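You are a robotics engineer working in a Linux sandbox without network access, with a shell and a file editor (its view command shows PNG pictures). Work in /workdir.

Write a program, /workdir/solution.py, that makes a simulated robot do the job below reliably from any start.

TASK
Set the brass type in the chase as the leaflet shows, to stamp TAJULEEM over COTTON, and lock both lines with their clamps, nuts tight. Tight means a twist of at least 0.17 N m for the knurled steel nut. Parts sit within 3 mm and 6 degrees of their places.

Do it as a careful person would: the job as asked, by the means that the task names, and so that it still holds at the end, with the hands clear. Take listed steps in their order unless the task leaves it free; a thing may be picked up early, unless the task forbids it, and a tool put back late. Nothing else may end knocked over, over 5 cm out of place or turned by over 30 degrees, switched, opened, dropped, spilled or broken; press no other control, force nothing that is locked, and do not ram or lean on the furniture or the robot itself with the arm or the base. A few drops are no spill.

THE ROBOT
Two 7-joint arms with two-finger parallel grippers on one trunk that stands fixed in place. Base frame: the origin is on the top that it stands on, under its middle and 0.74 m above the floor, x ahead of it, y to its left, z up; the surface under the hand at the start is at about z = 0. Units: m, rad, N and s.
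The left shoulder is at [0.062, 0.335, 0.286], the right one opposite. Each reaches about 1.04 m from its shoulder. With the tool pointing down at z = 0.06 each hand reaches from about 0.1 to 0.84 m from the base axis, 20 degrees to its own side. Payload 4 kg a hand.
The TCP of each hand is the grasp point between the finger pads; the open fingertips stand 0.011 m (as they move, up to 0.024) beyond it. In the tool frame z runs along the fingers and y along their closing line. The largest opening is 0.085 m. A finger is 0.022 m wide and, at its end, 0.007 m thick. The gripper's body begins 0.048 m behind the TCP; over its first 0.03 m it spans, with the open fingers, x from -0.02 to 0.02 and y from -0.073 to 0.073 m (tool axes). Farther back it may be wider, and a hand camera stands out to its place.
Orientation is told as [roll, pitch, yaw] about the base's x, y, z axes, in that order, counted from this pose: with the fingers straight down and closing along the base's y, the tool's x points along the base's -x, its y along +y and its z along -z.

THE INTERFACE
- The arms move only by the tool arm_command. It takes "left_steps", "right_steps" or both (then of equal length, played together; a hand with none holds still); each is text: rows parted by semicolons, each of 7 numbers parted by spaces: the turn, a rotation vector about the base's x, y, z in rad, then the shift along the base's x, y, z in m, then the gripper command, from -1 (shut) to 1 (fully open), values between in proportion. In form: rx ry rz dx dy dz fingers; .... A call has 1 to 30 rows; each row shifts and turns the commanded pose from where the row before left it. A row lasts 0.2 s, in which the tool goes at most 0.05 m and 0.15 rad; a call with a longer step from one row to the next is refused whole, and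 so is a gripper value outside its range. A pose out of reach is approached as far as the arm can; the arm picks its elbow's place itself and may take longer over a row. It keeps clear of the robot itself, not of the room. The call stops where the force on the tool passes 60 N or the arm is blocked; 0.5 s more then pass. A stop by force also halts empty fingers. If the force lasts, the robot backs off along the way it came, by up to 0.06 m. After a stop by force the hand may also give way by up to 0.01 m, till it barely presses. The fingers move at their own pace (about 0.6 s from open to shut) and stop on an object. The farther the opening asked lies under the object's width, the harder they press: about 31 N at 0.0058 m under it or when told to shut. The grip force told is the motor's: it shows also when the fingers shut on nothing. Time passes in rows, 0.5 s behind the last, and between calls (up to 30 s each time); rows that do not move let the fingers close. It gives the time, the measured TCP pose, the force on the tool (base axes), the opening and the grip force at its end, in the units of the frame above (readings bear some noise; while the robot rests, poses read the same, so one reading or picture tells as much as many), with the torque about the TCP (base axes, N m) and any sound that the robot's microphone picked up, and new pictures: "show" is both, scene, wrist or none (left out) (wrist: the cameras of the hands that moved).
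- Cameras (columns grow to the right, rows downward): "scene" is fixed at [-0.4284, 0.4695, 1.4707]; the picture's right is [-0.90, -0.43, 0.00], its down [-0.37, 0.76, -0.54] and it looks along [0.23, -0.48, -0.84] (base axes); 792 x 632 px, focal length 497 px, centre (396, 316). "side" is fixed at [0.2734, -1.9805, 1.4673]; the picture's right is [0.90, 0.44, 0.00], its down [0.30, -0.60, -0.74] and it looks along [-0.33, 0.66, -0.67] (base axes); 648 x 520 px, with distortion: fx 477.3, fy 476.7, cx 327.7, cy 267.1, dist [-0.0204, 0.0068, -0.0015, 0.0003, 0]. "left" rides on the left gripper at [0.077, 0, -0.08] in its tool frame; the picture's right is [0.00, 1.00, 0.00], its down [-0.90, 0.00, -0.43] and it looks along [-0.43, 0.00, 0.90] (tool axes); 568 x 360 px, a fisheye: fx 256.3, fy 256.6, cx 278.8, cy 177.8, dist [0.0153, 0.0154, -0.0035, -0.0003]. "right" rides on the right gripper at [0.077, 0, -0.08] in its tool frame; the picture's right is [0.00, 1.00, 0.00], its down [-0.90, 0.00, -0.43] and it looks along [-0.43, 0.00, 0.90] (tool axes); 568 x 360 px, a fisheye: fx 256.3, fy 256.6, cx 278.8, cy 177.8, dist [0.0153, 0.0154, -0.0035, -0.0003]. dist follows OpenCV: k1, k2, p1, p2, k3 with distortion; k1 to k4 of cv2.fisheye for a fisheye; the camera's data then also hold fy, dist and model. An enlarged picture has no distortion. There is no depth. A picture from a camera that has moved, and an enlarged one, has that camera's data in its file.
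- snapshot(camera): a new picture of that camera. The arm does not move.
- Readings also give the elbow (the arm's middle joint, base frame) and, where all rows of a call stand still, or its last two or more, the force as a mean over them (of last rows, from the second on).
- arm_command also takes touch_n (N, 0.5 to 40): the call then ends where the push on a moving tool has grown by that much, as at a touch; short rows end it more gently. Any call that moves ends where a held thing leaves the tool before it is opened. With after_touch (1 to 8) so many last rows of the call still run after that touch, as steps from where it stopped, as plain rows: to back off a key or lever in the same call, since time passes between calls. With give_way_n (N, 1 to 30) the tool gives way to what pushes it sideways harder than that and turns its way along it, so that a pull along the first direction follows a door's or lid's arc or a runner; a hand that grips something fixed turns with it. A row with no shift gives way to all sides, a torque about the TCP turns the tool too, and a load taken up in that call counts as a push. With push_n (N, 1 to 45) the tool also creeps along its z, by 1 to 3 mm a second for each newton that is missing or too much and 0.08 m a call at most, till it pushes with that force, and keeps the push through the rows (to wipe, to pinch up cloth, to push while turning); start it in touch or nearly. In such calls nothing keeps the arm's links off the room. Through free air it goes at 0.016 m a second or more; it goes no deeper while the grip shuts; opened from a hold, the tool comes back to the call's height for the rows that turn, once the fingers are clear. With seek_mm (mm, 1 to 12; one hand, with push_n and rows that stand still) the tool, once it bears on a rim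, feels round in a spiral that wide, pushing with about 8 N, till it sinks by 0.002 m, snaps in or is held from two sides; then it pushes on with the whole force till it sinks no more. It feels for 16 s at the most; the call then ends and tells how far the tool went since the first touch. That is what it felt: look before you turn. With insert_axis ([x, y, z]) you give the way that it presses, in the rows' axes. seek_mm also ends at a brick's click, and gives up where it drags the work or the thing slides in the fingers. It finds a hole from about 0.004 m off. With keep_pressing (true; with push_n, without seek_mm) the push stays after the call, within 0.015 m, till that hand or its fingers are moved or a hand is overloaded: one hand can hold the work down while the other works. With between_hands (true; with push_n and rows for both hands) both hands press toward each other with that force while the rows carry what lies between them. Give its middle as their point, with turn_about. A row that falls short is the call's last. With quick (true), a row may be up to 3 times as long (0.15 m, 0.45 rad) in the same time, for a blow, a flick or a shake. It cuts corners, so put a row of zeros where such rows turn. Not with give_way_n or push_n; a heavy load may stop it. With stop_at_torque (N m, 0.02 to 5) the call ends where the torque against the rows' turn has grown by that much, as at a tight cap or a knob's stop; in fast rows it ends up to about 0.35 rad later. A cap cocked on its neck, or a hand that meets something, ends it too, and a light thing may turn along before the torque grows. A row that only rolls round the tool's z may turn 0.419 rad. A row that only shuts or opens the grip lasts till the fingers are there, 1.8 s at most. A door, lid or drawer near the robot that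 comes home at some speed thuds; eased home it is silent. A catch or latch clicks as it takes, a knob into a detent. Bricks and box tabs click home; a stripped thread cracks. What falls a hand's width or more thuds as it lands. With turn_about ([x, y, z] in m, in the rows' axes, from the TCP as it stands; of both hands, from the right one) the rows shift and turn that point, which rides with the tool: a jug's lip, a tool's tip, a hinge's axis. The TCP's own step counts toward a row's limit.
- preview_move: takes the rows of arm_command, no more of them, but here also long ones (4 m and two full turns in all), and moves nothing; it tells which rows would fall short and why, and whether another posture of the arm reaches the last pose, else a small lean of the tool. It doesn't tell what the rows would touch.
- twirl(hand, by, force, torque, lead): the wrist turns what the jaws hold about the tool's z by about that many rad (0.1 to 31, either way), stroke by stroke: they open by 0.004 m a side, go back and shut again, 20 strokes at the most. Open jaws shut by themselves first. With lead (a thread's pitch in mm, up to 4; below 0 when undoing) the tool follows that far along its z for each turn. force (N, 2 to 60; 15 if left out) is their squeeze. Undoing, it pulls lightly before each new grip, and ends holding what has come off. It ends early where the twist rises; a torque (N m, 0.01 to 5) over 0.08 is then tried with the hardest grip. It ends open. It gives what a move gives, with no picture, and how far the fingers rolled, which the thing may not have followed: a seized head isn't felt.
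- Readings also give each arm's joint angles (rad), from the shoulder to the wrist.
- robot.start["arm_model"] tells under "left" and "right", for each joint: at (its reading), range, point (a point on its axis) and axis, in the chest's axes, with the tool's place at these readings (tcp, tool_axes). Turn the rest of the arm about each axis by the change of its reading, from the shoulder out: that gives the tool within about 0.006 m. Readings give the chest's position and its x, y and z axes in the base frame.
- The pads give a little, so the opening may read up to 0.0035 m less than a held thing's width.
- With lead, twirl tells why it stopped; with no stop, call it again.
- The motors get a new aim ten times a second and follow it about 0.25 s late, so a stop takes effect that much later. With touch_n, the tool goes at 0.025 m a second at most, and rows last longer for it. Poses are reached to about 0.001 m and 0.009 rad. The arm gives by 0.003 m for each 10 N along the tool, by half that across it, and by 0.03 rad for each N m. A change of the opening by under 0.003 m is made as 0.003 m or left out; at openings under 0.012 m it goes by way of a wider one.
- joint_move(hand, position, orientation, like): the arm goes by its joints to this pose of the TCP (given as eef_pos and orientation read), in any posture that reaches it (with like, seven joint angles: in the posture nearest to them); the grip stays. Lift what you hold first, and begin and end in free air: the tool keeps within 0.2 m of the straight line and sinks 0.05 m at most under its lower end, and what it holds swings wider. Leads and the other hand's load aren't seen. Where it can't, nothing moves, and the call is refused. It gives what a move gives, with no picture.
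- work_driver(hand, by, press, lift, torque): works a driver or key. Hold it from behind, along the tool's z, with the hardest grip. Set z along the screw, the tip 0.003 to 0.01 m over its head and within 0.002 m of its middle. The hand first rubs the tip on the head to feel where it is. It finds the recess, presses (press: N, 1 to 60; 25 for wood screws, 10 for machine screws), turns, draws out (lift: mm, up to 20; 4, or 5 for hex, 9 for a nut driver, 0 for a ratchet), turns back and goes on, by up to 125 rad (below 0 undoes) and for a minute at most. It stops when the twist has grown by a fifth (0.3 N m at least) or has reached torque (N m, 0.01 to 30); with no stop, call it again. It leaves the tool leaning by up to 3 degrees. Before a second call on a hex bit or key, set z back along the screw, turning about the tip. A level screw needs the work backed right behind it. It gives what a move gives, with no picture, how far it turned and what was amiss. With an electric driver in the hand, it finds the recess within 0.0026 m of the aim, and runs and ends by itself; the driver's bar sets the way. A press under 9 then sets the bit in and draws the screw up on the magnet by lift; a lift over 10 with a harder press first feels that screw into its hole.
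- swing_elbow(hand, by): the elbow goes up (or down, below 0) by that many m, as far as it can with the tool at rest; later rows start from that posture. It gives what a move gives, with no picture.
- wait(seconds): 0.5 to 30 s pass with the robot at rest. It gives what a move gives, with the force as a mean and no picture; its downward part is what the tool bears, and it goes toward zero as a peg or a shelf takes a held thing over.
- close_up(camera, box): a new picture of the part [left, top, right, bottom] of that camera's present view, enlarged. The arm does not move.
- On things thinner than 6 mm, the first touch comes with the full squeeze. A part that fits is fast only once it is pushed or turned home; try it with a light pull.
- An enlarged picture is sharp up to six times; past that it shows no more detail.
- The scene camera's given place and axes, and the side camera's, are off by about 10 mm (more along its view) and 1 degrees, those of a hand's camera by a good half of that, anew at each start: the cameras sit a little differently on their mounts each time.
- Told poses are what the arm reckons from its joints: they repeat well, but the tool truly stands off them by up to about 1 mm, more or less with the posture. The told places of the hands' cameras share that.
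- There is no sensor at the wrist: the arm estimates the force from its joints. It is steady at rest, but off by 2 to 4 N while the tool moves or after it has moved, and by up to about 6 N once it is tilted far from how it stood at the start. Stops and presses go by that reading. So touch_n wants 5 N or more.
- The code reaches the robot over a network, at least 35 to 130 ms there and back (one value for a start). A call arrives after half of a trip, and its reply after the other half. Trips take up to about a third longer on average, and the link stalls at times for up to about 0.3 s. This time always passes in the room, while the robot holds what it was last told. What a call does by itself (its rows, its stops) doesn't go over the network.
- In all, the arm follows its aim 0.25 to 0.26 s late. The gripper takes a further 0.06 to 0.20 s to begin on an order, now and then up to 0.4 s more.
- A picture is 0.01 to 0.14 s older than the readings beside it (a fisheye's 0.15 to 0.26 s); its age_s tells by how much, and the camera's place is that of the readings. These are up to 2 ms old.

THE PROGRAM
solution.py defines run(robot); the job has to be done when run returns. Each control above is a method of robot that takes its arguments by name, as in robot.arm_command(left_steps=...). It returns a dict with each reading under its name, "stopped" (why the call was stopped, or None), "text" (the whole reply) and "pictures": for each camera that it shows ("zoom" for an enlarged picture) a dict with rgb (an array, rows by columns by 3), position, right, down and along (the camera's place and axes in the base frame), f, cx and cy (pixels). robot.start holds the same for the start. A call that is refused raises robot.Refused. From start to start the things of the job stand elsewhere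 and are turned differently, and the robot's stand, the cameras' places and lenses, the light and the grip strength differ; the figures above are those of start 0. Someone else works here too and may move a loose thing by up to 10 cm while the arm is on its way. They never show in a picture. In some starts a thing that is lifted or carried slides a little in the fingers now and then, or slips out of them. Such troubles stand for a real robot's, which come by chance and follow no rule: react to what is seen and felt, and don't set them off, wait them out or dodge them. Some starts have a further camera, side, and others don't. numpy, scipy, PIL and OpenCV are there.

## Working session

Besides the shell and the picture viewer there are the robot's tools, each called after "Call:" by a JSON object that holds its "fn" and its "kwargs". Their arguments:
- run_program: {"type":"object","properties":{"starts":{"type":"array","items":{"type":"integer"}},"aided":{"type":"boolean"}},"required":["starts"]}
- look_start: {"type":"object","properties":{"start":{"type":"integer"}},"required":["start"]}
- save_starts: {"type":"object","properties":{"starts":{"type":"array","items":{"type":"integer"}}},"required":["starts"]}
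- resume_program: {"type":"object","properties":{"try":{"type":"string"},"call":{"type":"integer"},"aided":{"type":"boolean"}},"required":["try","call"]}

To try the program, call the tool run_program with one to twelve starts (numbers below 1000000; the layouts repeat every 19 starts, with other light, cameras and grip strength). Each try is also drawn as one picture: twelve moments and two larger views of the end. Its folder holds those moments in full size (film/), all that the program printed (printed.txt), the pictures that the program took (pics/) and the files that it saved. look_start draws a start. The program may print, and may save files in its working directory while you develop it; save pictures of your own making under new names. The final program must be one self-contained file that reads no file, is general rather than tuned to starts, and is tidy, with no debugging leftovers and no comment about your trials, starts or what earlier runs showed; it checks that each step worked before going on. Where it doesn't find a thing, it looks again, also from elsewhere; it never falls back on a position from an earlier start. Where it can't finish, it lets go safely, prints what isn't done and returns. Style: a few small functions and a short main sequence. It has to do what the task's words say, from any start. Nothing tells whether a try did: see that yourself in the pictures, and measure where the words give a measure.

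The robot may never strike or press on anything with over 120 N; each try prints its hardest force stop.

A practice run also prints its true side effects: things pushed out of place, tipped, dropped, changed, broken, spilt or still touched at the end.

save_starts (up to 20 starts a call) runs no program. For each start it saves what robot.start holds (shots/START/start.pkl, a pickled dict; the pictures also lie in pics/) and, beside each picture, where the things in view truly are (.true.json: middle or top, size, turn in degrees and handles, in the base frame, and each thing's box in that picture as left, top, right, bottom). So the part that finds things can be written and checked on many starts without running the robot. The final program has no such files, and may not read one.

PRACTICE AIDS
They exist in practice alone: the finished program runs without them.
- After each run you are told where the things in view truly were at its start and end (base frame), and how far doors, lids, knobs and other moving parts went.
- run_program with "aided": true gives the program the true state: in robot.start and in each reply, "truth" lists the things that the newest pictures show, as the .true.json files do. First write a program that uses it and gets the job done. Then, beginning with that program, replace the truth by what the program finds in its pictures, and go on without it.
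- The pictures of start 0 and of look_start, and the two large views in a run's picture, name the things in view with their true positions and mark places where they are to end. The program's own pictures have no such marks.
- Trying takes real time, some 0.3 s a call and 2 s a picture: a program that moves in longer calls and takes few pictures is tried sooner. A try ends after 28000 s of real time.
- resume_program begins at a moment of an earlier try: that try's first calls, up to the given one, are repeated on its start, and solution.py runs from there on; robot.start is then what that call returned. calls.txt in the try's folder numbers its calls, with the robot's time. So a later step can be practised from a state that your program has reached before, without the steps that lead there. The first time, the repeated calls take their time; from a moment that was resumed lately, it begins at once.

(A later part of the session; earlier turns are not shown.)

View /workdir/m1.png

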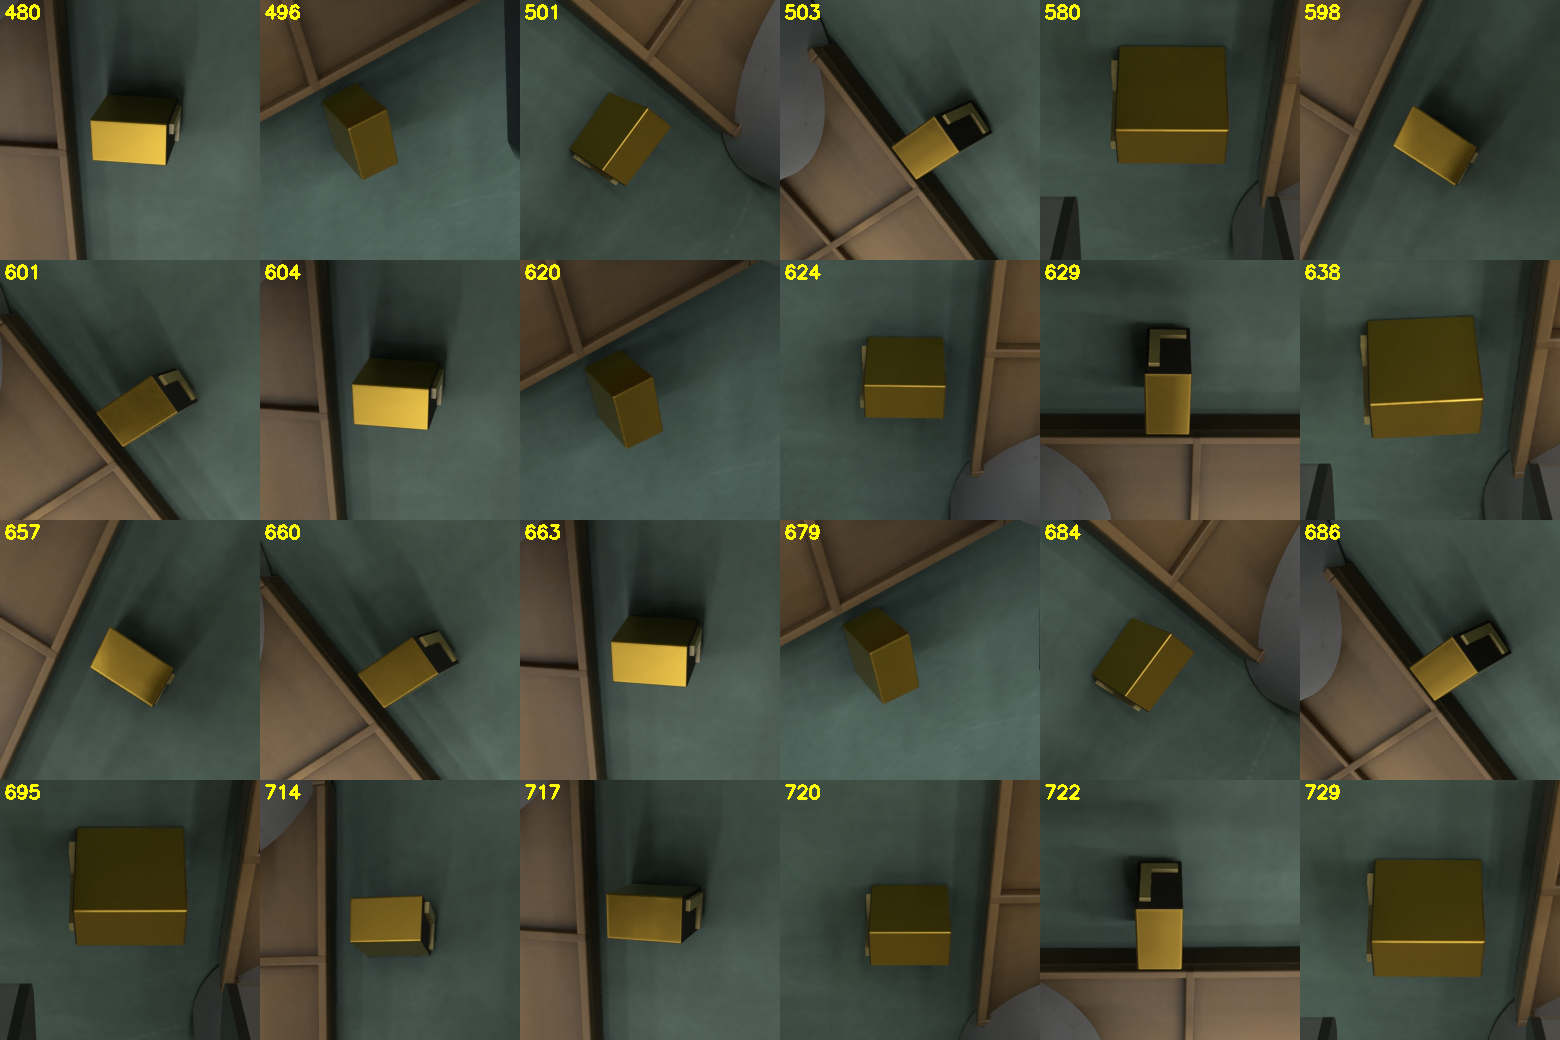

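```bash
cd /workdir && ls && wc -l src/*.py && cat dev/final.sh && cat src/z_main.py
```

```text
__pycache__
dev
m1.png
m2.png
pics
runs
shots
solution.py
src
start0
   74 src/a_base.py
  161 src/b_shapes.py
  207 src/c_arm.py
   81 src/d_view.py
   63 src/e_fit.py
  159 src/e_parts.py
  111 src/e_qfallen.py
  178 src/f_room.py
  236 src/g_search.py
  439 src/h_handle.py
  149 src/z_main.py
 1858 total
#!/bin/bash
cd /workdir; cat src/*.py > dev/core.py
python3 - <<'PY'
import re
s=''.join(l for l in open('dev/core.py') if '# DEV' not in l)
s=re.sub(r'\n{4,}','\n\n\n',s)
open('solution.py','w').write(s)
PY
python3 -m py_compile solution.py && wc -l solution.py


# ---------------------------------------------------------------- the job

LINES = {CHANNEL: [*'TAJULEEM'], -CHANNEL: ['spacer', *'COTTON', 'spacer']}
ATTEMPTS = 15
PLAY = 0.15    # mm left between neighbours


def layout():
    """The parts at their poses in the chase, in the leaflet's order."""
    places = []
    for y, names in LINES.items():
        widths = np.array([SHAPES[name].size[0] / MM + PLAY for name in names])
        places += [(name, x, y, FLOOR) for name, x in zip(names, STOP - widths.cumsum() + widths / 2)]
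    places += [('clamp', STUD - HOLE, y, FLOOR) for y in LINES] + [('nut', STUD, y, FLOOR + TAIL) for y in LINES]
    return [Part(SHAPES[name].faces[0], frame(np.multiply(place, MM))) for name, *place in places]


SLOTS = layout()


def empty_hand(room):
    """After a mishap: puts back what is still in the fingers, and draws the hand up."""
    if room.load:
        part, plan = room.load
        try:
            check_hold(part, plan)
            put_down(room, part, plan._replace(goal=part.pose))
        except Trouble:
            let_go(room, plan.arm)
    for arm in room.arms:
        if arm.grip == 0:
            let_go(room, arm)
        if arm.pose[2, 3] < SWEEP:
            withdraw(arm)


def stand_clear(room):
    with contextlib.suppress(Trouble, room.robot.Refused):
        empty_hand(room)
        for arm in room.arms:
            if room.chase is not None and not arm.parked:
                room.park(arm)


def shift(room, part, turn_over=False):
    """Carries a part to a bare spot on the bench."""
    plan = shifting_plan(room, part, turn_over)
    print('shift', turn_over, plan and plan.goal[:3, 3].round(3))  # DEV
    if plan is None:
        if part.fallen or room.doubt:
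            drag(room, part)
        raise Trouble(f'there is no way to take hold of the {part.name}')
    take(room, part, plan)
    put_down(room, part, plan)


def clear_chase(room, shape):
    """Carries a part that lies loose on the chase to the bench; a nut that is on its stud is screwed down instead."""
    for failures in range(8):
        part, room.doubt = find_fallen(room, shape, room.chase[:3, 3], 0.11, 0.06), 0.15 * failures
        if part is None:
            return
        slot = room.empty_slots()[0]
        off = moved(inv(room.chase), part.middle) - slot.middle
        try:
            if part.name == slot.name == 'nut' and norm(off[:2]) < 3 * MM and abs(part.pose[2, 2]) > 0.98:
                resume_nut(room, slot)
                return room.filled.append(slot)
            shift(room, part)
        except Trouble as trouble:
            print('Trying again:', trouble)
            empty_hand(room)


def undo_knocked(room):
    """Takes each unlocked line apart again, as far as the first part that is out of place."""
    for y in LINES:
        line = [slot for slot in room.filled if slot.middle[1] * y > 0]
        wrong = misplaced(room, line) if line and line[-1].name != 'nut' else []
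        while set(wrong) & set(line):
            print('unlocking', line[-1].name)  # DEV
            room.filled.remove(line[-1])
            clear_chase(room, line.pop().shape)


def recover(room, shape, places):
    """After a mishap: empties the hand, clears the chase, and looks at the bench round the hand and some places."""
    places = [arm.pose[:3, 3] * [1, 1, 0] for arm in room.arms if not arm.parked] + places
    empty_hand(room)
    follow_chase(room)
    clear_chase(room, shape)
    undo_knocked(room)
    survey(room, places)


def advance(room, slot, tries, afresh):
    """Brings a part to its slot; or first to a bare spot, if the hand can't do it in one go or is to begin afresh."""
    room.doubt = 0.1 * tries
    part = find(room, slot.name)
    plan = part.name == slot.name and not part.fallen and not afresh and seating_plan(room, part, slot)
    try:
        if not plan:
            return shift(room, part, turn_over=part.name == 'block' and tries % 2)
        take(room, part, plan)
        {'clamp': seat_clamp, 'nut': seat_nut}.get(slot.name, seat_type)(room, part, plan)
        if not sits_right(room, plan.arm, slot):
            raise (Stuck if slot.name == 'nut' else Trouble)(f'the {slot.name} does not sit right')
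        room.filled.append(slot)
    except Trouble as trouble:
        print('Trying again:', trouble)
        recover(room, SHAPES.get(part.name, slot.shape), [part.middle])
        raise


def fill_chase(room):
    tries, failures = collections.Counter(), 0
    while room.empty_slots():
        slot = room.empty_slots()[0]
        if tries[slot] == ATTEMPTS:
            raise Stuck(f'the {slot.name} could not be set')
        try:
            advance(room, slot, tries[slot], afresh=failures % 4 == 3)
            failures = 0
        except Trouble:
            failures += 1
        tries[slot] += 1


def get_ready(room):
    find_chase(room)
    for arm in room.arms:
        arm.usable = calibrate(room, arm) or calibrate(room, arm)
    if room.chase is None:
        raise Stuck('the chase could not be measured')


def run(robot):
    room = Room(robot)
    try:
        get_ready(room)
        fill_chase(room)
        follow_chase(room)
        wrong = misplaced(room, SLOTS)
        print('Out of place: ' + ', '.join(slot.name for slot in wrong) if wrong else 'Both lines are locked.')
    except (Stuck, Trouble, robot.Refused) as reason:
        print(f'Stopped, as {reason}. Not done:', ', '.join(slot.name for slot in room.empty_slots()))
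    stand_clear(room)
```

```bash
cd /workdir && cat src/h_handle.py
```

```text
# ---------------------------------------------------------------- choosing a hold

PITCH, TIGHT, PROBE = 1 * MM, 0.17, 0.7    # the thread, the least twist in N m, the turn that tests it
STROKES = 30
SLACK = 4 * MM    # between each open finger and the part
Plan = collections.namedtuple('Plan', 'cost arm grip width goal')


def finger_points(width, slack):
    """Points on the outside of the fingers, in the tool's frame."""
    ys = width / 2 + slack + np.array([0, 4, 8]) * MM
    return grid(np.linspace(-0.011, 0.011, 7), [*ys, *-ys], tip_reach(width) - np.array([0, 4, 8, 13, 19, 26]) * MM)


def hand_points(width):
    """Points on the open fingers, and a little way outside the rest of the hand."""
    links = grid([-0.022, 0.022], np.array([-1, -0.5, 0.5, 1]) * (width / 2 + 0.04), [-0.008, -0.03])
    body = [(x, y, z) for x, y in circle(0, 0, 0.05) for z in -np.arange(0.085, 0.25, 0.018)]
    return np.r_[finger_points(width, SLACK) * [1.1, 1, 1], links, HAND_POINTS[4:24] * [1.12, 1.12, 1] + [0, 0, 0.006], body]


def closing_lines(part):
    """How the fingers may close: along one of the part's axes, or level on the edges of a tilted part.

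    Gives each line, a direction across it, and how far above the part's middle the pads are of use.
    """
    up = part.pose[2, :3]
    lines = [(np.eye(3)[k], np.eye(3)[k - 1], 1) for k in range(2 if part.name == 'clamp' else 3)]
    if np.abs(up).max() < 0.97:
        lines += [(line / norm(line), up, 2 * MM) for line in np.cross(up, np.eye(3)) if norm(line) > 0.4]
    return lines


def holds(part):
    """For each way that the hand may point: poses of the tool in the part's frame, and how poorly each holds."""
    shape = part.shape
    cloud = shape.cloud - shape.middle
    for (line, across, top), sign, angle in itertools.product(closing_lines(part), (1, -1), np.arange(0, 360, 10)):
        y = sign * line
        z = Rotation.from_rotvec(np.radians(angle) * y).apply(across)
        if part.pose[2, :3] @ z > -0.48:
            continue
        turn, width = np.c_[np.cross(y, z), y, z], 2 * np.abs((shape.corners - shape.middle) @ y).max()
        face = (cloud[(np.abs(cloud @ y) < 0.76 * MM) & (cloud @ z > -top)] @ turn)[:, ::2]
        face = np.unique(face.round(5), axis=0)
        offsets = grid(np.arange(-24, 25, 1.0) * MM, face[:, 1].min() + np.arange(3, 17) * MM)
        apart = face - offsets[:, None]
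        touching = (np.abs(apart[..., 0]) < 0.011) & (apart[..., 1] < 0)
        area = 2.25 * touching.sum(1) + 1e-3
        poor = 60 / area + 20 * np.abs(touching @ face[:, 0] * 2.25 / area) + 12 * np.abs(offsets[:, 0])
        poses = np.tile(frame(), (len(offsets), 1, 1))
        poses[:, :3, :3] = turn
        poses[:, :3, 3] = shape.middle + (offsets - [0, tip_reach(width)]) @ turn[:, ::2].T
        firm = area > 55
        if shape.name == 'nut' and abs(y[2]) < 0.7:    # the pads meet a round rim only in its middle
            firm &= (np.abs(offsets[:, 0]) < 6 * MM) & (offsets[:, 1] > (2 - 3.5 * abs(z[2])) * MM)
        order = np.flatnonzero(firm)[np.argsort(poor[firm])]
        for spin in np.radians(np.arange(0, 90 if shape.name == 'nut' and part.pose[2, 2] > 0.97 else 1, 10)):
            yield frame(turn=spin * EZ) @ poses[order], poor[order], width


def best_plan(room, part, goals, suits, extra=None):
    """The easiest way to take a part to one of the goals, which differ only in place and bearing."""
    plans = []
    for grips, poor, width in holds(part):
        fit = suits(goals[0] @ grips, width)
        if fit.any():
            fit[fit] = room.free(all_moved(part.pose @ grips[fit], hand_points(width)), part.views).all(1)
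        if fit.any():
            shut = all_moved(part.pose @ grips[fit], finger_points(width, 0))
            fit[fit] = (outside(room.solids(room.chase), shut, 0.8 * MM) & (shut[..., 2] > 0)).all(1)
        if fit.any():
            grip = grips[fit.argmax()]
            for arm in room.arms:
                costs = poor[fit.argmax()] + room.effort(arm, (part.pose @ grip)[None]) + room.effort(arm, goals @ grip)
                costs += room.doubt * room.chance.random(len(goals)) + (0 if extra is None else extra(goals @ grip, width))
                plans.append(Plan(costs.min() + room.doubt * room.chance.random(), arm, grip, width, goals[costs.argmin()]))
    for plan in sorted([plan for plan in plans if plan.cost < 8], key=lambda plan: plan.cost):
        hold = part.pose @ plan.grip
        trips = (plan.arm.rest, backed(hold, 0.035)), (hold, frame(0.03 * EZ) @ plan.goal @ plan.grip)
        if all(room.route(plan.arm, *trip) is not None for trip in trips):
            return plan
    return None


def seating_plan(room, part, slot):
    """A plan that takes a part straight to its slot, with the hand upright and clear of the type before it."""
    def suits(tools, width):
        local = inv(room.chase @ slot.pose) @ tools
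        upright = local[:, 2, 2] < -0.999
        if part.name == 'nut':
            return upright & (norm(local[:, :2, 3], axis=1) < 0.1 * MM)
        tips = all_moved(local, finger_points(width, 0))
        return (upright & (np.abs(local[:, 1, 1]) > 0.999) & (tips[..., 0].max(1) < part.shape.high[0] - 2.2 * MM)
                & (tips[..., 2].min(1) > (RAILS + 1.9) * MM - slot.pose[2, 3]))

    goals = room.chase @ slot.pose @ part.shape.alike
    plans = [best_plan(room, part, group, suits) for group in ([goals] if part.name == 'nut' else goals[:, None])]
    return min(filter(None, plans), key=lambda plan: plan.cost, default=None)


def resting_poses(part, turn_over):
    """How a part may be put down on the bench, in order of choice: upright, as it lies, or on a side.

    It may be left leaning the way it lay, but so little that it settles on the side that is meant.
    """
    up, shape = part.pose[2, :3], part.shape
    lying = np.eye(3)[np.abs(up).argmax()] * np.sign(up[np.abs(up).argmax()])
    upright = max((pose[:3, 2] for pose in shape.alike), key=up.__matmul__)
    choices = [EX, EY, lying] if turn_over or up @ upright < -0.7 else [upright, lying]
    for axis in (axis for axis in choices if np.abs(axis) @ shape.size < 0.03):
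        lean = up - (up @ axis) * axis
        if norm(lean) > 0.2:
            safe = 0.5 / np.max(np.abs(lean) / shape.size) / (np.abs(axis) @ shape.size)
            axis = axis + lean * min(safe, 0.5 / norm(lean), 1 / max(up @ axis, 0.01))
        pose = frame()
        pose[:3, :3] = Rotation.align_vectors([EZ], [axis])[0].as_matrix()
        yield frame([*-moved(pose, shape.middle)[:2], -moved(pose, shape.corners)[:, 2].min()]) @ pose


def next_effort(room, sites, rest):
    """What it will cost to stand a part up from each site or, if it stands, to take it to the chase."""
    lean = rest[:3, 2] * [1, 1, 0]
    lies = norm(lean) > 0.7
    fingers, closing = -EZ - lies * lean, rest[:3, int(abs(rest[2, 1]) < 0.7)]
    turn = Rotation.align_vectors([fingers, closing], [EZ, EY], [100, 1])[0].as_rotvec()
    hands, over_chase = sites @ backed(frame(0.015 * EZ, turn), 0.015), room.chase @ frame(0.04 * EZ)[None] @ DOWN
    costs = [room.effort(arm, hands @ flip) + (0 if lies else room.effort(arm, over_chase @ flip))
             for arm in room.arms for flip in (frame(), frame(turn=np.pi * EZ))]
    return np.minimum(np.min(costs, axis=0), 3) + 2 * norm((sites - room.chase)[:, :3, 3], axis=1)


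def shifting_plan(room, part, turn_over):
    """A plan that takes a part to a bare spot near the chase."""
    part.views += filter(None, [room.look(part.middle, HIGH, 0.12, along(-EZ))])
    view = room.look(tiles(room, [0], [-0.1])[0], HIGH, 0.2, along(-EZ))
    if view is None:
        return None
    views = [view, view.arm.view()]
    spots = moved(room.middle, grid(np.arange(-6, 7) * 0.04, [-0.2, -0.17, -0.14, -0.11, -0.09, 0.09], [0]))
    disc = np.array([(*point, 2 * MM) for scale in (0.2, 0.45, 0.7, 1) for point in circle(0, 0, scale, 16)])
    spots = spots[room.free(spots[:, None] + disc * [*[0.022 + part.shape.size[0] / 2] * 2, 1], views).all(1)]
    sites = np.array([frame(spot, yaw * EZ) for spot in spots for yaw in np.arange(12) * np.pi / 6])

    def suits(tools, width):
        return all_moved(tools, hand_points(width))[..., 2].min(1) > BENCH_TOP + 1.5 * MM

    def extra(awkward, tools, width):
        return awkward + 9 * ~room.free(all_moved(tools, hand_points(width)), views).all(1)

    plans = (best_plan(room, part, sites @ rest, suits, functools.partial(extra, next_effort(room, sites, rest)))
             for rest in resting_poses(part, turn_over) if len(sites))
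    return next(filter(None, plans), None)


# ---------------------------------------------------------------- handling

def reach(room, arm, pose):
    if not room.travel(arm, pose):
        raise Trouble(f'the {arm.name} hand did not get there')


def backed(pose, distance):
    return pose @ frame(-distance * EZ)


def withdraw(arm):
    """Draws the fingers straight back, and a leaning hand then upward."""
    back = backed(arm.pose, 0.035)
    arm.follow([back, frame(0.05 * norm(back[:2, 2]) * EZ) @ back], pace=0.03)


def check_hold(part, plan):
    least = part.shape.size.min() if part.fallen else plan.width
    if not least - 4 * MM < plan.arm.opening < plan.width + 3 * MM:
        raise Trouble(f'the {part.name} is not in the fingers')


def take(room, part, plan):
    """Picks a part up, after a last look from right above it."""
    arm = plan.arm
    arm.grip = plan.width + 2 * SLACK
    reach(room, arm, backed(part.pose @ plan.grip, 0.035))
    view = arm.view(part.middle, 0.02 + part.shape.size[0] / 2)
    seen = fitted(part, [view], SLIGHT, room.solids(room.chase), on_bench=not part.fallen)
    print('take', arm.name, round(plan.cost, 2), 'seen', round(seen.score, 2), ((seen.middle - part.middle) / MM).round(1))  # DEV
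    if seen.score < (0.2 if part.fallen else 0.3):
        raise Trouble(f'the {part.name} is no longer where it was')
    goal = frame((seen.middle - part.middle) * [1, 1, 0]) @ part.pose @ plan.grip
    arm.follow([backed(goal, 0.022)], rest=0)
    arm.follow([goal], rest=2, touch_n=9)
    if not near(arm.pose, goal, 2 * MM, 0.03):
        arm.misses.append(goal)
        raise Trouble(f'the fingers did not get down round the {part.name}')
    room.load, room.sightings = (part, plan), [other for other in room.sightings if norm(other.middle - part.middle) > 0.012]
    arm.set_grip(0)
    print('gripped', round(arm.opening / MM, 1), round(plan.width / MM, 1), (inv(goal) @ arm.pose)[:3, 3].round(4))  # DEV
    check_hold(part, plan)
    if not arm.follow([frame(0.02 * EZ) @ arm.pose], pace=0.02, rest=0, touch_n=20):
        let_go(room, arm)
        raise Trouble(f'the {part.name} is caught')


def in_hand(part, plan):
    """Where the part sits in the fingers, as a picture shows it."""
    arm = plan.arm
    expected = part.at(arm.pose @ inv(plan.grip))
    check_hold(part, plan)
    view = arm.view(expected.middle, 0.02 + part.shape.size[0] / 2)
    tries = [expected, match(part.face, view, expected.pose @ part.face.pose, 8 * MM)]
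    return max((fitted(guess, [view], GRIPPED, on_bench=False) for guess in tries), key=lambda part: part.score)


def loosen_grip(arm):
    arm.set_grip(min(max(arm.opening, 0.012) + 2 * SLACK + 2 * MM, WIDEST))


def let_go(room, arm):
    loosen_grip(arm)
    room.load = None
    withdraw(arm)


def put_down(room, part, plan):
    """Stands the part in the hand on the bench."""
    arm, tool = plan.arm, plan.goal @ plan.grip
    reach(room, arm, frame(0.03 * EZ) @ tool)
    check_hold(part, plan)
    arm.follow([frame(2 * MM * EZ) @ tool], touch_n=7)
    arm.feel(-EZ, 8 * MM)
    let_go(room, arm)
    room.sightings.append(Part(part.face, plan.goal, 1.0))


def way_out(room, part):
    """Where to draw a part that can't be gripped: along the chase, or on the bench away from what is next to it."""
    x, y, _ = moved(inv(room.chase), part.middle)
    if abs(x) < CHASE.high[0] and abs(y) < CHASE.high[1]:
        return room.chase[:3, 0] * (-1 if x > -0.045 else 1)
    place, ring = part.middle * [1, 1, 0], np.c_[circle(0, 0, 0.022, 24), np.zeros(24)]
    way = room.free(place + ring + 3 * MM * EZ, part.views) @ ring + 0.05 * (room.chase[:3, 3] * [1, 1, 0] - place)
    return way / norm(way)


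def drag(room, part):
    """Draws a part a little way along under the lowest edge of the shut fingertips."""
    way, cloud = way_out(room, part), moved(part.pose, part.shape.cloud)
    top = cloud[norm((cloud - part.middle)[:, :2], axis=1) < 13 * MM, 2].max() + 1 * MM
    poses = TURNS.copy()
    tips = all_moved(poses, grid([-0.011, 0.011], [-0.007, 0.007], [tip_reach(0)]))
    lowest = tips[..., 2:] < tips[..., 2:].min(1, keepdims=True) + 1 * MM
    poses[:, :3, 3] = [*part.middle[:2], top] + 3 * MM * way - (tips * lowest).sum(1) / lowest.sum(1)
    costs = np.array([room.effort(arm, poses, HAND_POINTS[4:]) for arm in room.arms])
    costs += 0.3 * np.abs(poses[:, :3, 0] @ way) + room.doubt * room.chance.random(costs.shape)
    which, best = np.unravel_index(costs.argmin(), costs.shape)
    if costs[which, best] > 8:
        raise Trouble(f'the {part.name} is out of reach')
    arm, pose = room.arms[which], poses[best]
    print('drag', arm.name, costs.min().round(2), way.round(2), pose[:3, 2].round(2), pose[:3, 0].round(2))  # DEV
    arm.grip = 1 * MM
    reach(room, arm, frame(0.04 * way * norm(pose[:2, 2]) + 0.03 * EZ) @ pose)
    arm.follow([frame(0.012 * EZ) @ pose, frame(2 * MM * EZ) @ pose], touch_n=8)
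    if arm.feel(-EZ, 10 * MM):
        arm.follow([frame(15 * MM * way) @ arm.aim], pace=0.004, touch_n=15)
    withdraw(arm)


class Target:
    """The pose of the tool that brings the part, as it is held, into its slot; found while hovering near it."""

    def __init__(self, room, part, plan, back=0):
        arm = plan.arm
        reach(room, arm, frame((0.042 - plan.goal[2, 3]) * EZ - back * MM * room.chase[:3, 0]) @ plan.goal @ plan.grip)
        held = in_hand(part, plan)
        self.chase, fit = chase_below(room, arm, held)
        slid = inv(arm.pose @ inv(plan.grip)) @ held.pose
        print('aim', round(held.score, 2), (slid[:3, 3] / MM).round(1), np.degrees(turn_of(slid)).round(1), 'chase', round(fit, 2), ((inv(room.chase) @ self.chase)[:3, 3] / MM).round(1), np.degrees(turn_of(inv(room.chase) @ self.chase)).round(2))  # DEV
        if held.score < 0.45 or fit < 0.3:
            raise Trouble(f'the {part.name} could not be made out over the chase')
        self.goal = self.chase @ inv(room.chase) @ plan.goal
        if near(slid, frame(), 1, 0.03):
            self.tool = frame(moved(self.goal, part.shape.middle) - held.middle) @ arm.pose
        else:
            self.tool = self.goal @ inv(held.pose) @ arm.pose
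        if not outside(room.solids(self.chase), moved(self.tool, finger_points(plan.width, 0)), 0.3 * MM).all():
            raise Trouble(f'the {part.name} has slid too far in the fingers')

    def at(self, *offset):
        """The tool's pose, shifted by some mm along the chase's axes."""
        return frame(self.chase[:3, :3] @ offset * MM) @ self.tool

    def height(self, arm):
        return (arm.pose - self.tool)[2, 3] / MM

    def report(self, arm, what):  # DEV
        print(' ', what, ((inv(self.chase) @ arm.pose - inv(self.chase) @ self.tool)[:3, 3] / MM).round(1), arm.force.round(1))  # DEV


def chase_below(room, arm, cover):
    return chase_seen(arm.view(moved(arm.pose, [0.05, 0, 0.05]), 0.1), room.chase, room.covers(room.chase) + [cover])


def lower(arm, target, x, name):
    """Lowers what the hand holds until it bears on the floor of the channel."""
    arm.follow([target.at(x, 0, 2)], touch_n=8)
    felt = arm.feel(-EZ, 8 * MM)
    target.report(arm, 'floor')  # DEV
    if not felt or target.height(arm) > 4:
        arm.follow([target.at(x, 0, 34)])
        raise Trouble(f'the {name} did not go in')


def seat_type(room, part, plan):
    """Lowers a piece into its channel and slides it up to the piece before it."""
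    arm, target, forward = plan.arm, Target(room, part, plan, back=5), room.chase[:3, 0]
    arm.follow([target.at(-5, 0, 28)])
    lower(arm, target, -5, part.name)
    height = target.height(arm) + 1.4
    arm.follow([target.at(-5, 0, height)], rest=0)
    arm.follow([target.at(-0.5, 0, height)], pace=0.003)
    arm.feel(forward, 5 * MM)
    target.report(arm, 'slid')  # DEV
    arm.follow([frame(-1 * MM * forward - 1.8 * MM * EZ) @ arm.aim])
    let_go(room, arm)


def onto_stud(room, part, plan):
    """Lowers a clamp or a nut until the stud is in its hole."""
    arm, top = plan.arm, STUD_TOP - (plan.goal - room.chase)[2, 3] / MM
    for x, y in [(0, 0), (0, 0), *circle(0, 0, 1.5, 4)]:
        target = Target(room, part, plan)
        arm.follow([target.at(x, y, top + 4)])
        arm.feel(-EZ, 9.6 * MM)
        target.report(arm, 'stud')  # DEV
        if target.height(arm) < top - 1.2 and (part.name == 'nut' or in_hand(part, plan).pose[2, 2] > 0.998):
            return target
    raise Trouble(f'the {part.name} did not go onto its stud')


def seat_clamp(room, part, plan):
    lower(plan.arm, onto_stud(room, part, plan), 0, part.name)
    let_go(room, plan.arm)


def roll_range(room, arm):
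    """How far back and ahead the hand can roll where it is."""
    turns = np.arange(-70, 71) / 10
    gaps = room.clearance(np.array([arm.pose @ frame(turn=turn * EZ) for turn in [0, *turns]]))
    barred = turns[(gaps[1:] < min(0.012, gaps[0] - 0.002)) | (np.abs(turns + arm.roll) > 2.85)]
    return barred[barred < 0].max() + 0.1, barred[barred > 0].min() - 0.1


def roll(arm, angle, depth=0.0, **options):
    return arm.follow([arm.aim @ frame(s * depth * EZ, s * angle * EZ) for s in np.arange(1, 9) / 8], **options)


def probe_nut(arm):
    """Turns on in small steps. Gives the greatest twist, and whether the nut stood still under the hardest grip.

    If it does, the pads ride over its knurl and the opening goes up and down.
    """
    readings = []
    for _ in range(10):
        roll(arm, PROBE / 10)
        readings.append((arm.twist, arm.opening))
    twists, openings = np.transpose(readings)
    print('  twists', twists.round(2), (openings * 1e4 - 200).round())  # DEV
    return twists.max(), np.abs(np.diff(openings)).sum() > 1.2 * MM


def screw_down(room, arm, seat):
    """Turns the nut on a stud toward its seat, stroke by stroke, until it stands still and has taken the twist."""
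    width = SHAPES['nut'].size[0]
    place = moved(seat, [0, 0, 3 * MM + tip_reach(width)])
    room.load, held = None, []
    for _ in range(STROKES):
        arm.set_grip(width + 10 * MM)
        if not arm.follow([frame(place - arm.aim[:3, 3]) @ arm.aim], pace=0.005, rest=0, touch_n=15):
            raise Trouble('the fingers did not get down round the nut')
        roll(arm, max(roll_range(room, arm)[0], -1.2 if held else -5))
        slack, stroke = arm.twist, 0.2 if held else np.clip(roll_range(room, arm)[1] - PROBE, 0, 4)
        arm.set_grip(0)
        if abs(arm.opening - width) > 4 * MM or not roll(arm, stroke, 1 * MM + PITCH * stroke / (2 * np.pi)):
            raise Trouble('the nut does not turn on its stud')
        twist, still = probe_nut(arm)
        held = held + [twist - slack] if still else []
        print('  at', round(slack, 2), ((arm.pose[:3, 3] - place) / MM).round(1), arm.force.round())  # DEV
        if len(held) > 1 and max(held) > 1.2 * TIGHT:
            return let_go(room, arm)
    raise Stuck('a nut does not get tight')


def seat_nut(room, part, plan):
    screw_down(room, plan.arm, onto_stud(room, part, plan).goal)


def resume_nut(room, slot):
    """Goes back to a nut that is on its stud, and screws it down."""
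    poses = room.chase @ slot.pose @ frame(0.06 * EZ) @ TURNS[:12]
    costs = np.array([room.effort(arm, poses) for arm in room.arms])
    which, best = np.unravel_index(costs.argmin(), costs.shape)
    arm = room.arms[which]
    arm.grip = slot.shape.size[0] + 10 * MM
    reach(room, arm, poses[best])
    screw_down(room, arm, chase_below(room, arm, slot.at(room.chase @ slot.pose))[0] @ slot.pose)


# ---------------------------------------------------------------- checking

def shows_in(slot, room, chase, view):
    """Whether a picture shows the part in its slot."""
    expected = slot.at(chase @ slot.pose)
    others = [part for part in room.solids(chase) if not near(part.pose, expected.pose, 1 * MM, 0.1)]
    seen = fitted(expected, [view], LOOSE / 2, others, on_bench=False)
    off = inv(expected.pose) @ seen.pose  # DEV
    print('sits', slot.name, round(seen.score, 2), (off[:3, 3] / MM).round(1), np.degrees(turn_of(off)).round(1))  # DEV
    return seen.score > (0.5 if slot.name == 'clamp' else 0.65) and near(seen.pose, expected.pose, 2 * MM, 0.07)


def misplaced(room, slots):
    """The slots in which the part does not show from any of several sides."""
    for sight in ([0, 0.2, -1], [0.3, -0.2, -1], [-0.3, 0, -1]):
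        unseen, slots = list(slots), []
        while unseen:
            middle = unseen[0].middle
            view = look_by_chase(room, moved(room.chase, middle + 0.01 * EZ), LOOK, 0.07, sight)
            close = [slot for slot in unseen if norm(slot.middle - middle) < 0.06]
            unseen = [slot for slot in unseen if slot not in close]
            slots += [slot for slot in close if not (view and shows_in(slot, room, room.chase, view))]
    return slots


def sits_right(room, arm, slot):
    """Whether the part shows in its slot, from where the hand is or else from farther off."""
    part = slot.at(room.chase @ slot.pose)
    chase, view = chase_below(room, arm, part)[0], arm.view(part.middle, 0.02 + part.shape.size[0] / 2)
    return shows_in(slot, room, chase, view) or not misplaced(room, [slot])
```

```bash
cd /workdir && cat src/e_fit.py src/e_parts.py
```

```text
# ---------------------------------------------------------------- fitting shapes to pictures

def showing(view, pose, shape, covers=()):
    """Which of a shape's edge points the view can see."""
    eye, points = view.pose[:3, 3], moved(pose, shape.points)
    size = view.image.shape[1::-1]
    seen = (np.abs(view.pixels(points) - np.divide(size, 2)) < np.divide(size, 2) - 8).all(1)
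    for place, blocks in [(pose, shape.core), (view.tool, view.fingers), *((c.pose, c.shape.blocks) for c in covers)]:
        seen &= ~crosses(moved(inv(place), eye), moved(inv(place), points), blocks)
    return seen


def edge_marks(view, pose, shape, blur, covers=()):
    """For each visible edge point, the nearest edge in the picture and how distinct it is."""
    seen = showing(view, pose, shape, covers)
    points = moved(pose, shape.points[seen])
    pixels = view.pixels(points)
    along = view.pixels(points + MM * shape.tangents[seen] @ pose[:3, :3].T) - pixels
    along /= norm(along, axis=1, keepdims=True) + 1e-9
    across = along[:, ::-1] * [1, -1]
    scale = view.picture['f'] / moved(inv(view.pose), points)[:, 2]
    width = np.maximum(blur * scale, 1.0)
    steps = np.linspace(-2.5, 2.5, 17)
    line = pixels[:, None] + across[:, None] * (width[:, None] * steps)[..., None]
    profile = sum(sampled(view.image, line + along[:, None] * k) for k in (-1.5, 0, 1.5)) / 3
    steps = (steps[1:] + steps[:-1]) / 2
    energy = (np.diff(profile, axis=1) ** 2).sum(-1) * np.exp(-steps ** 2 / 2)
    total = energy.sum(1) + 1e-9
    target = pixels + across * (width * (energy @ steps) / total)[:, None]
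    return shape.points[seen], across / scale[:, None], target, total / (total + 0.002)


def edge_share(view, pose, shape, covers=()):
    """How much of the shape's visible edges the picture bears out."""
    points, across, target, trust = edge_marks(view, pose, shape, 0.3 * MM, covers)
    miss = ((view.pixels(moved(pose, points)) - target) * across).sum(1)
    return (trust * np.exp(-(miss / (0.2 * MM)) ** 2)).sum() / (len(points) + 1)


def align(shape, views, placed, spread, blurs, covers=()):
    """Finds the numbers x for which the shape's edges meet those in the views.

    placed(x, view) gives the shape's pose as that view reckons it; spread is the size that x may have.
    """
    x = np.zeros(len(spread))
    for blur in np.multiply(blurs, MM):
        marks = [edge_marks(view, placed(x, view), shape, blur, covers) for view in views]

        def misses(y):
            return np.concatenate([((view.pixels(moved(placed(y, view), points)) - target) * across).sum(1) / blur
                                   for view, (points, across, target, _) in zip(views, marks)])

        trust = 0.1 * np.concatenate([mark[3] for mark in marks])
        miss = misses(x)
        slope = np.array([misses(x + 1e-3 * step) - miss for step in np.diag(spread)]).T / 1e-3
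        step = np.zeros(len(x))
        for _ in range(4):
            weighed = slope.T * trust / (1 + (2 * (miss + slope @ step)) ** 2)
            step = -np.linalg.solve(weighed @ slope + np.eye(len(x)), weighed @ miss + x / spread)
        x = x + step * spread
    return x


# ---------------------------------------------------------------- finding the parts

BENCH_TOP = 1 * MM
SURE = 0.6    # least score of a fit that is believed
# How far a fit may shift and turn a part, along and about the part's own axes.
LOOSE = np.array([3 * MM, 3 * MM, 3 * MM, 0.2, 0.2, 0.2])
SLIGHT = np.array([2 * MM, 2 * MM, 2 * MM, 0.004, 0.004, 0.004])
GRIPPED = np.array([2 * MM, 1 * MM, 3 * MM, 0.01, 0.2, 0.01])


class Part:
    """A shape at a pose, known by one of its faces."""

    def __init__(self, face, pose, score=0.0, views=()):
        self.face, self.shape, self.name = face, face.shape, face.shape.name
        self.pose, self.score, self.views, self.fallen = pose, score, list(views), False

    @property
    def middle(self):
        return moved(self.pose, self.shape.middle)

    def rank(self):
        """A letter that reads well comes before a plain patch, and one that reads badly after it."""
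        return -self.score - (self.score - 0.76) * self.face.lettered

    def at(self, pose):
        return Part(self.face, pose)


def outside(parts, points, margin=0.0):
    return ~np.any([within(moved(inv(part.pose), points), part.shape.blocks, margin) for part in parts], axis=0)


def match(face, view, plane, reach, turns=1):
    """The best place and turn, on a plane, for a face's pattern in a picture."""
    pixel = face.PIXEL * MM
    room = face.half + round(reach / pixel)
    radius = int(norm(room)) + 1
    image = view.light if face.lettered else np.float32(view.material == face.shape.material)
    flat = cv2.GaussianBlur(view.at(image, plan_points(plane, radius * pixel, radius * pixel, pixel)), (0, 0), 0.8)
    found = []
    for angle in np.arange(turns) * 2 * np.pi / turns:
        turn = frame(turn=angle * EZ)
        warp = np.c_[turn[:2, :2], radius - turn[:2, :2] @ room]
        patch = cv2.warpAffine(flat, warp, 2 * room + 1, flags=cv2.INTER_LINEAR | cv2.WARP_INVERSE_MAP)
        inner = np.s_[face.half[1]:-face.half[1], face.half[0]:-face.half[0]]
        mean, square = (cv2.blur(values, 2 * face.half + 1)[inner] for values in (patch, patch ** 2))
        scores = cv2.matchTemplate(patch, face.pattern, cv2.TM_CCORR) / np.sqrt(square - mean ** 2 + 0.01)
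        _, score, _, corner = cv2.minMaxLoc(scores)
        found.append((score, angle, *(corner + face.half - room) * pixel))
    score, angle, x, y = max(found)
    return Part(face, plane @ frame(turn=angle * EZ) @ frame([x, y, 0]) @ inv(face.pose), score)


def guesses(view, point, faces, reach):
    """Which of some faces a patch, seen from above at a point, may be: the likeliest first."""
    found = [match(face, view, frame(view.on_level(point, face.height + 4 * MM)), reach, turns=60) for face in faces]
    return sorted(found, key=Part.rank)


def spot(view, middle, radius, wanted, covers):
    """The parts that show in a picture from above round a point, other than the covered ones."""
    points = plan_points(frame([*middle[:2], 0.018]), radius, radius, MM / 2)
    shown, found = view.material.copy(), []
    for part in covers:
        corners = moved(part.pose, part.shape.corners + 2 * MM * np.sign(part.shape.corners - part.shape.middle))
        hull = cv2.fillConvexPoly(np.zeros_like(shown), cv2.convexHull(np.int32(view.pixels(corners))), 1)
        shown[(hull > 0) & ((shown == STEEL) | (shown == part.shape.material))] = UNSEEN
    materials = sampled(shown, view.pixels(points), cv2.INTER_NEAREST)
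    for material, faces in wanted.items():
        mask = cv2.morphologyEx(np.uint8(materials == material), cv2.MORPH_OPEN, np.ones((3, 3)))
        mask = cv2.morphologyEx(mask, cv2.MORPH_CLOSE, np.ones((5, 5)))
        _, _, sizes, centres = cv2.connectedComponentsWithStats(mask)
        for size, (column, row) in zip(sizes[1:], np.int32(centres[1:])):
            if 150 < size[4] < 8000 and max(size[2:4]) < 150:
                found.append(guesses(view, points[row, column], faces, 12 * MM)[0])
    return distinct([part for part in found if part.rank() < -0.65])


def distinct(parts):
    """Keeps the best of the sightings of each thing."""
    kept = []
    for part in sorted(parts, key=Part.rank):
        if all(norm((part.middle - other.middle)[:2]) > 16 * MM for other in kept):
            kept.append(part)
    return kept


def fitted(part, views, spread=LOOSE, covers=(), on_bench=True, shake=0.8 * MM):
    """The part moved so that its edges meet those in the views, and rated by how well they do."""
    shape, face = part.shape, part.face
    centre = part.pose @ frame(shape.middle)

    def placed(x, view):
        shift = np.r_[0, 0, 0, x[6:]].reshape(-1, 3)[views.index(view)]
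        return frame(shift) @ centre @ frame(x[:3], x[3:6]) @ frame(-shape.middle)

    spread = np.r_[spread, np.full(3 * len(views) - 3, shake)]
    x = align(shape, views, placed, spread, (1.5, 1.5, 1, 1, 0.6, 0.6, 0.4, 0.3, 0.25), covers)
    poses = [placed(x, view) for view in views]
    edges = np.mean([edge_share(view, pose, shape, covers) for view, pose in zip(views, poses)])
    patterns = [match(face, view, pose @ face.pose, MM / 2).score for view, pose in zip(views, poses)
                if (face.lettered or on_bench) and faces_camera(pose @ face.pose, view)]
    score = (edges + max(patterns, default=edges - 0.2)) / 2 if face.lettered or on_bench else edges
    return Part(face, poses[0], score, views)


def faces_camera(plane, view):
    sight = (view.pose - plane)[:3, 3]
    return plane[:3, 2] @ sight > 0.3 * norm(sight)


def settled(part):
    """A part that is nearly flat on the bench is taken to be quite so."""
    up = part.pose[2, :3]
    axis = np.round(up)
    if up @ axis < 0.992 or abs(norm(axis) - 1) > 0.1:
        return part
    pose = frame(turn=np.cross(part.pose[:3, :3] @ axis, EZ)) @ part.pose
    pose[:3, 3] += part.middle - moved(pose, part.shape.middle)
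    gap = moved(pose, part.shape.corners)[:, 2].min() - BENCH_TOP
    if gap < 4 * MM:
        top = moved(pose, part.face.pose[:3, 3])
        part.pose = frame(part.views[0].on_level(top, top[2] - gap) - top) @ pose
    return part


def identify(views, point, faces):
    """The part that two close pictures show at a point; the first is taken from above."""
    found = guesses(views[0], point, faces, 12 * MM)
    tried = []
    for guess in found[:6]:
        if guess.score > 0.5 and guess.rank() < found[0].rank() + 0.15:
            top = guess.pose @ guess.face.pose
            heights = guess.face.height + np.arange(1, 26, 2) * MM
            planes = [frame(views[0].on_level(top[:3, 3], z), turn_of(top)) for z in heights]
            best = np.argmax([match(guess.face, views[1], plane, MM).score for plane in planes])
            for k in {best} if guess.shape.material == BRASS else {best, 0, 4}:
                tried.append(settled(fitted(Part(guess.face, planes[k] @ inv(guess.face.pose)), views)))
    return max(tried, key=lambda part: part.score, default=None)


def sides(block):
    """The planes of a fallen sort's four upright sides."""
    for angle in np.arange(4) * np.pi / 2:
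        side = frame(turn=angle * EZ)
        out = np.abs(side[:3, 0]) @ block.shape.size / 2 + 0.7 * MM
        yield block.pose @ side @ frame([out, 0, block.shape.high[2] - 8 * MM], np.pi / 2 * EY)


def read_sides(block, view, faces):
    """The sort that a block is, if a picture shows its letter on one side."""
    found = [match(face, view, plane, 7 * MM, turns=4)
             for plane in sides(block) if faces_camera(plane, view) for face in faces if face.lettered]
    found = [part for part in sorted(found, key=Part.rank)[:5] if part.score > 0.55]
    tried = [fitted(fitted(part, [view]), block.views + [view]) for part in found]
    return max([settled(part) for part in tried if part.score > SURE], key=lambda part: part.score, default=None)
```

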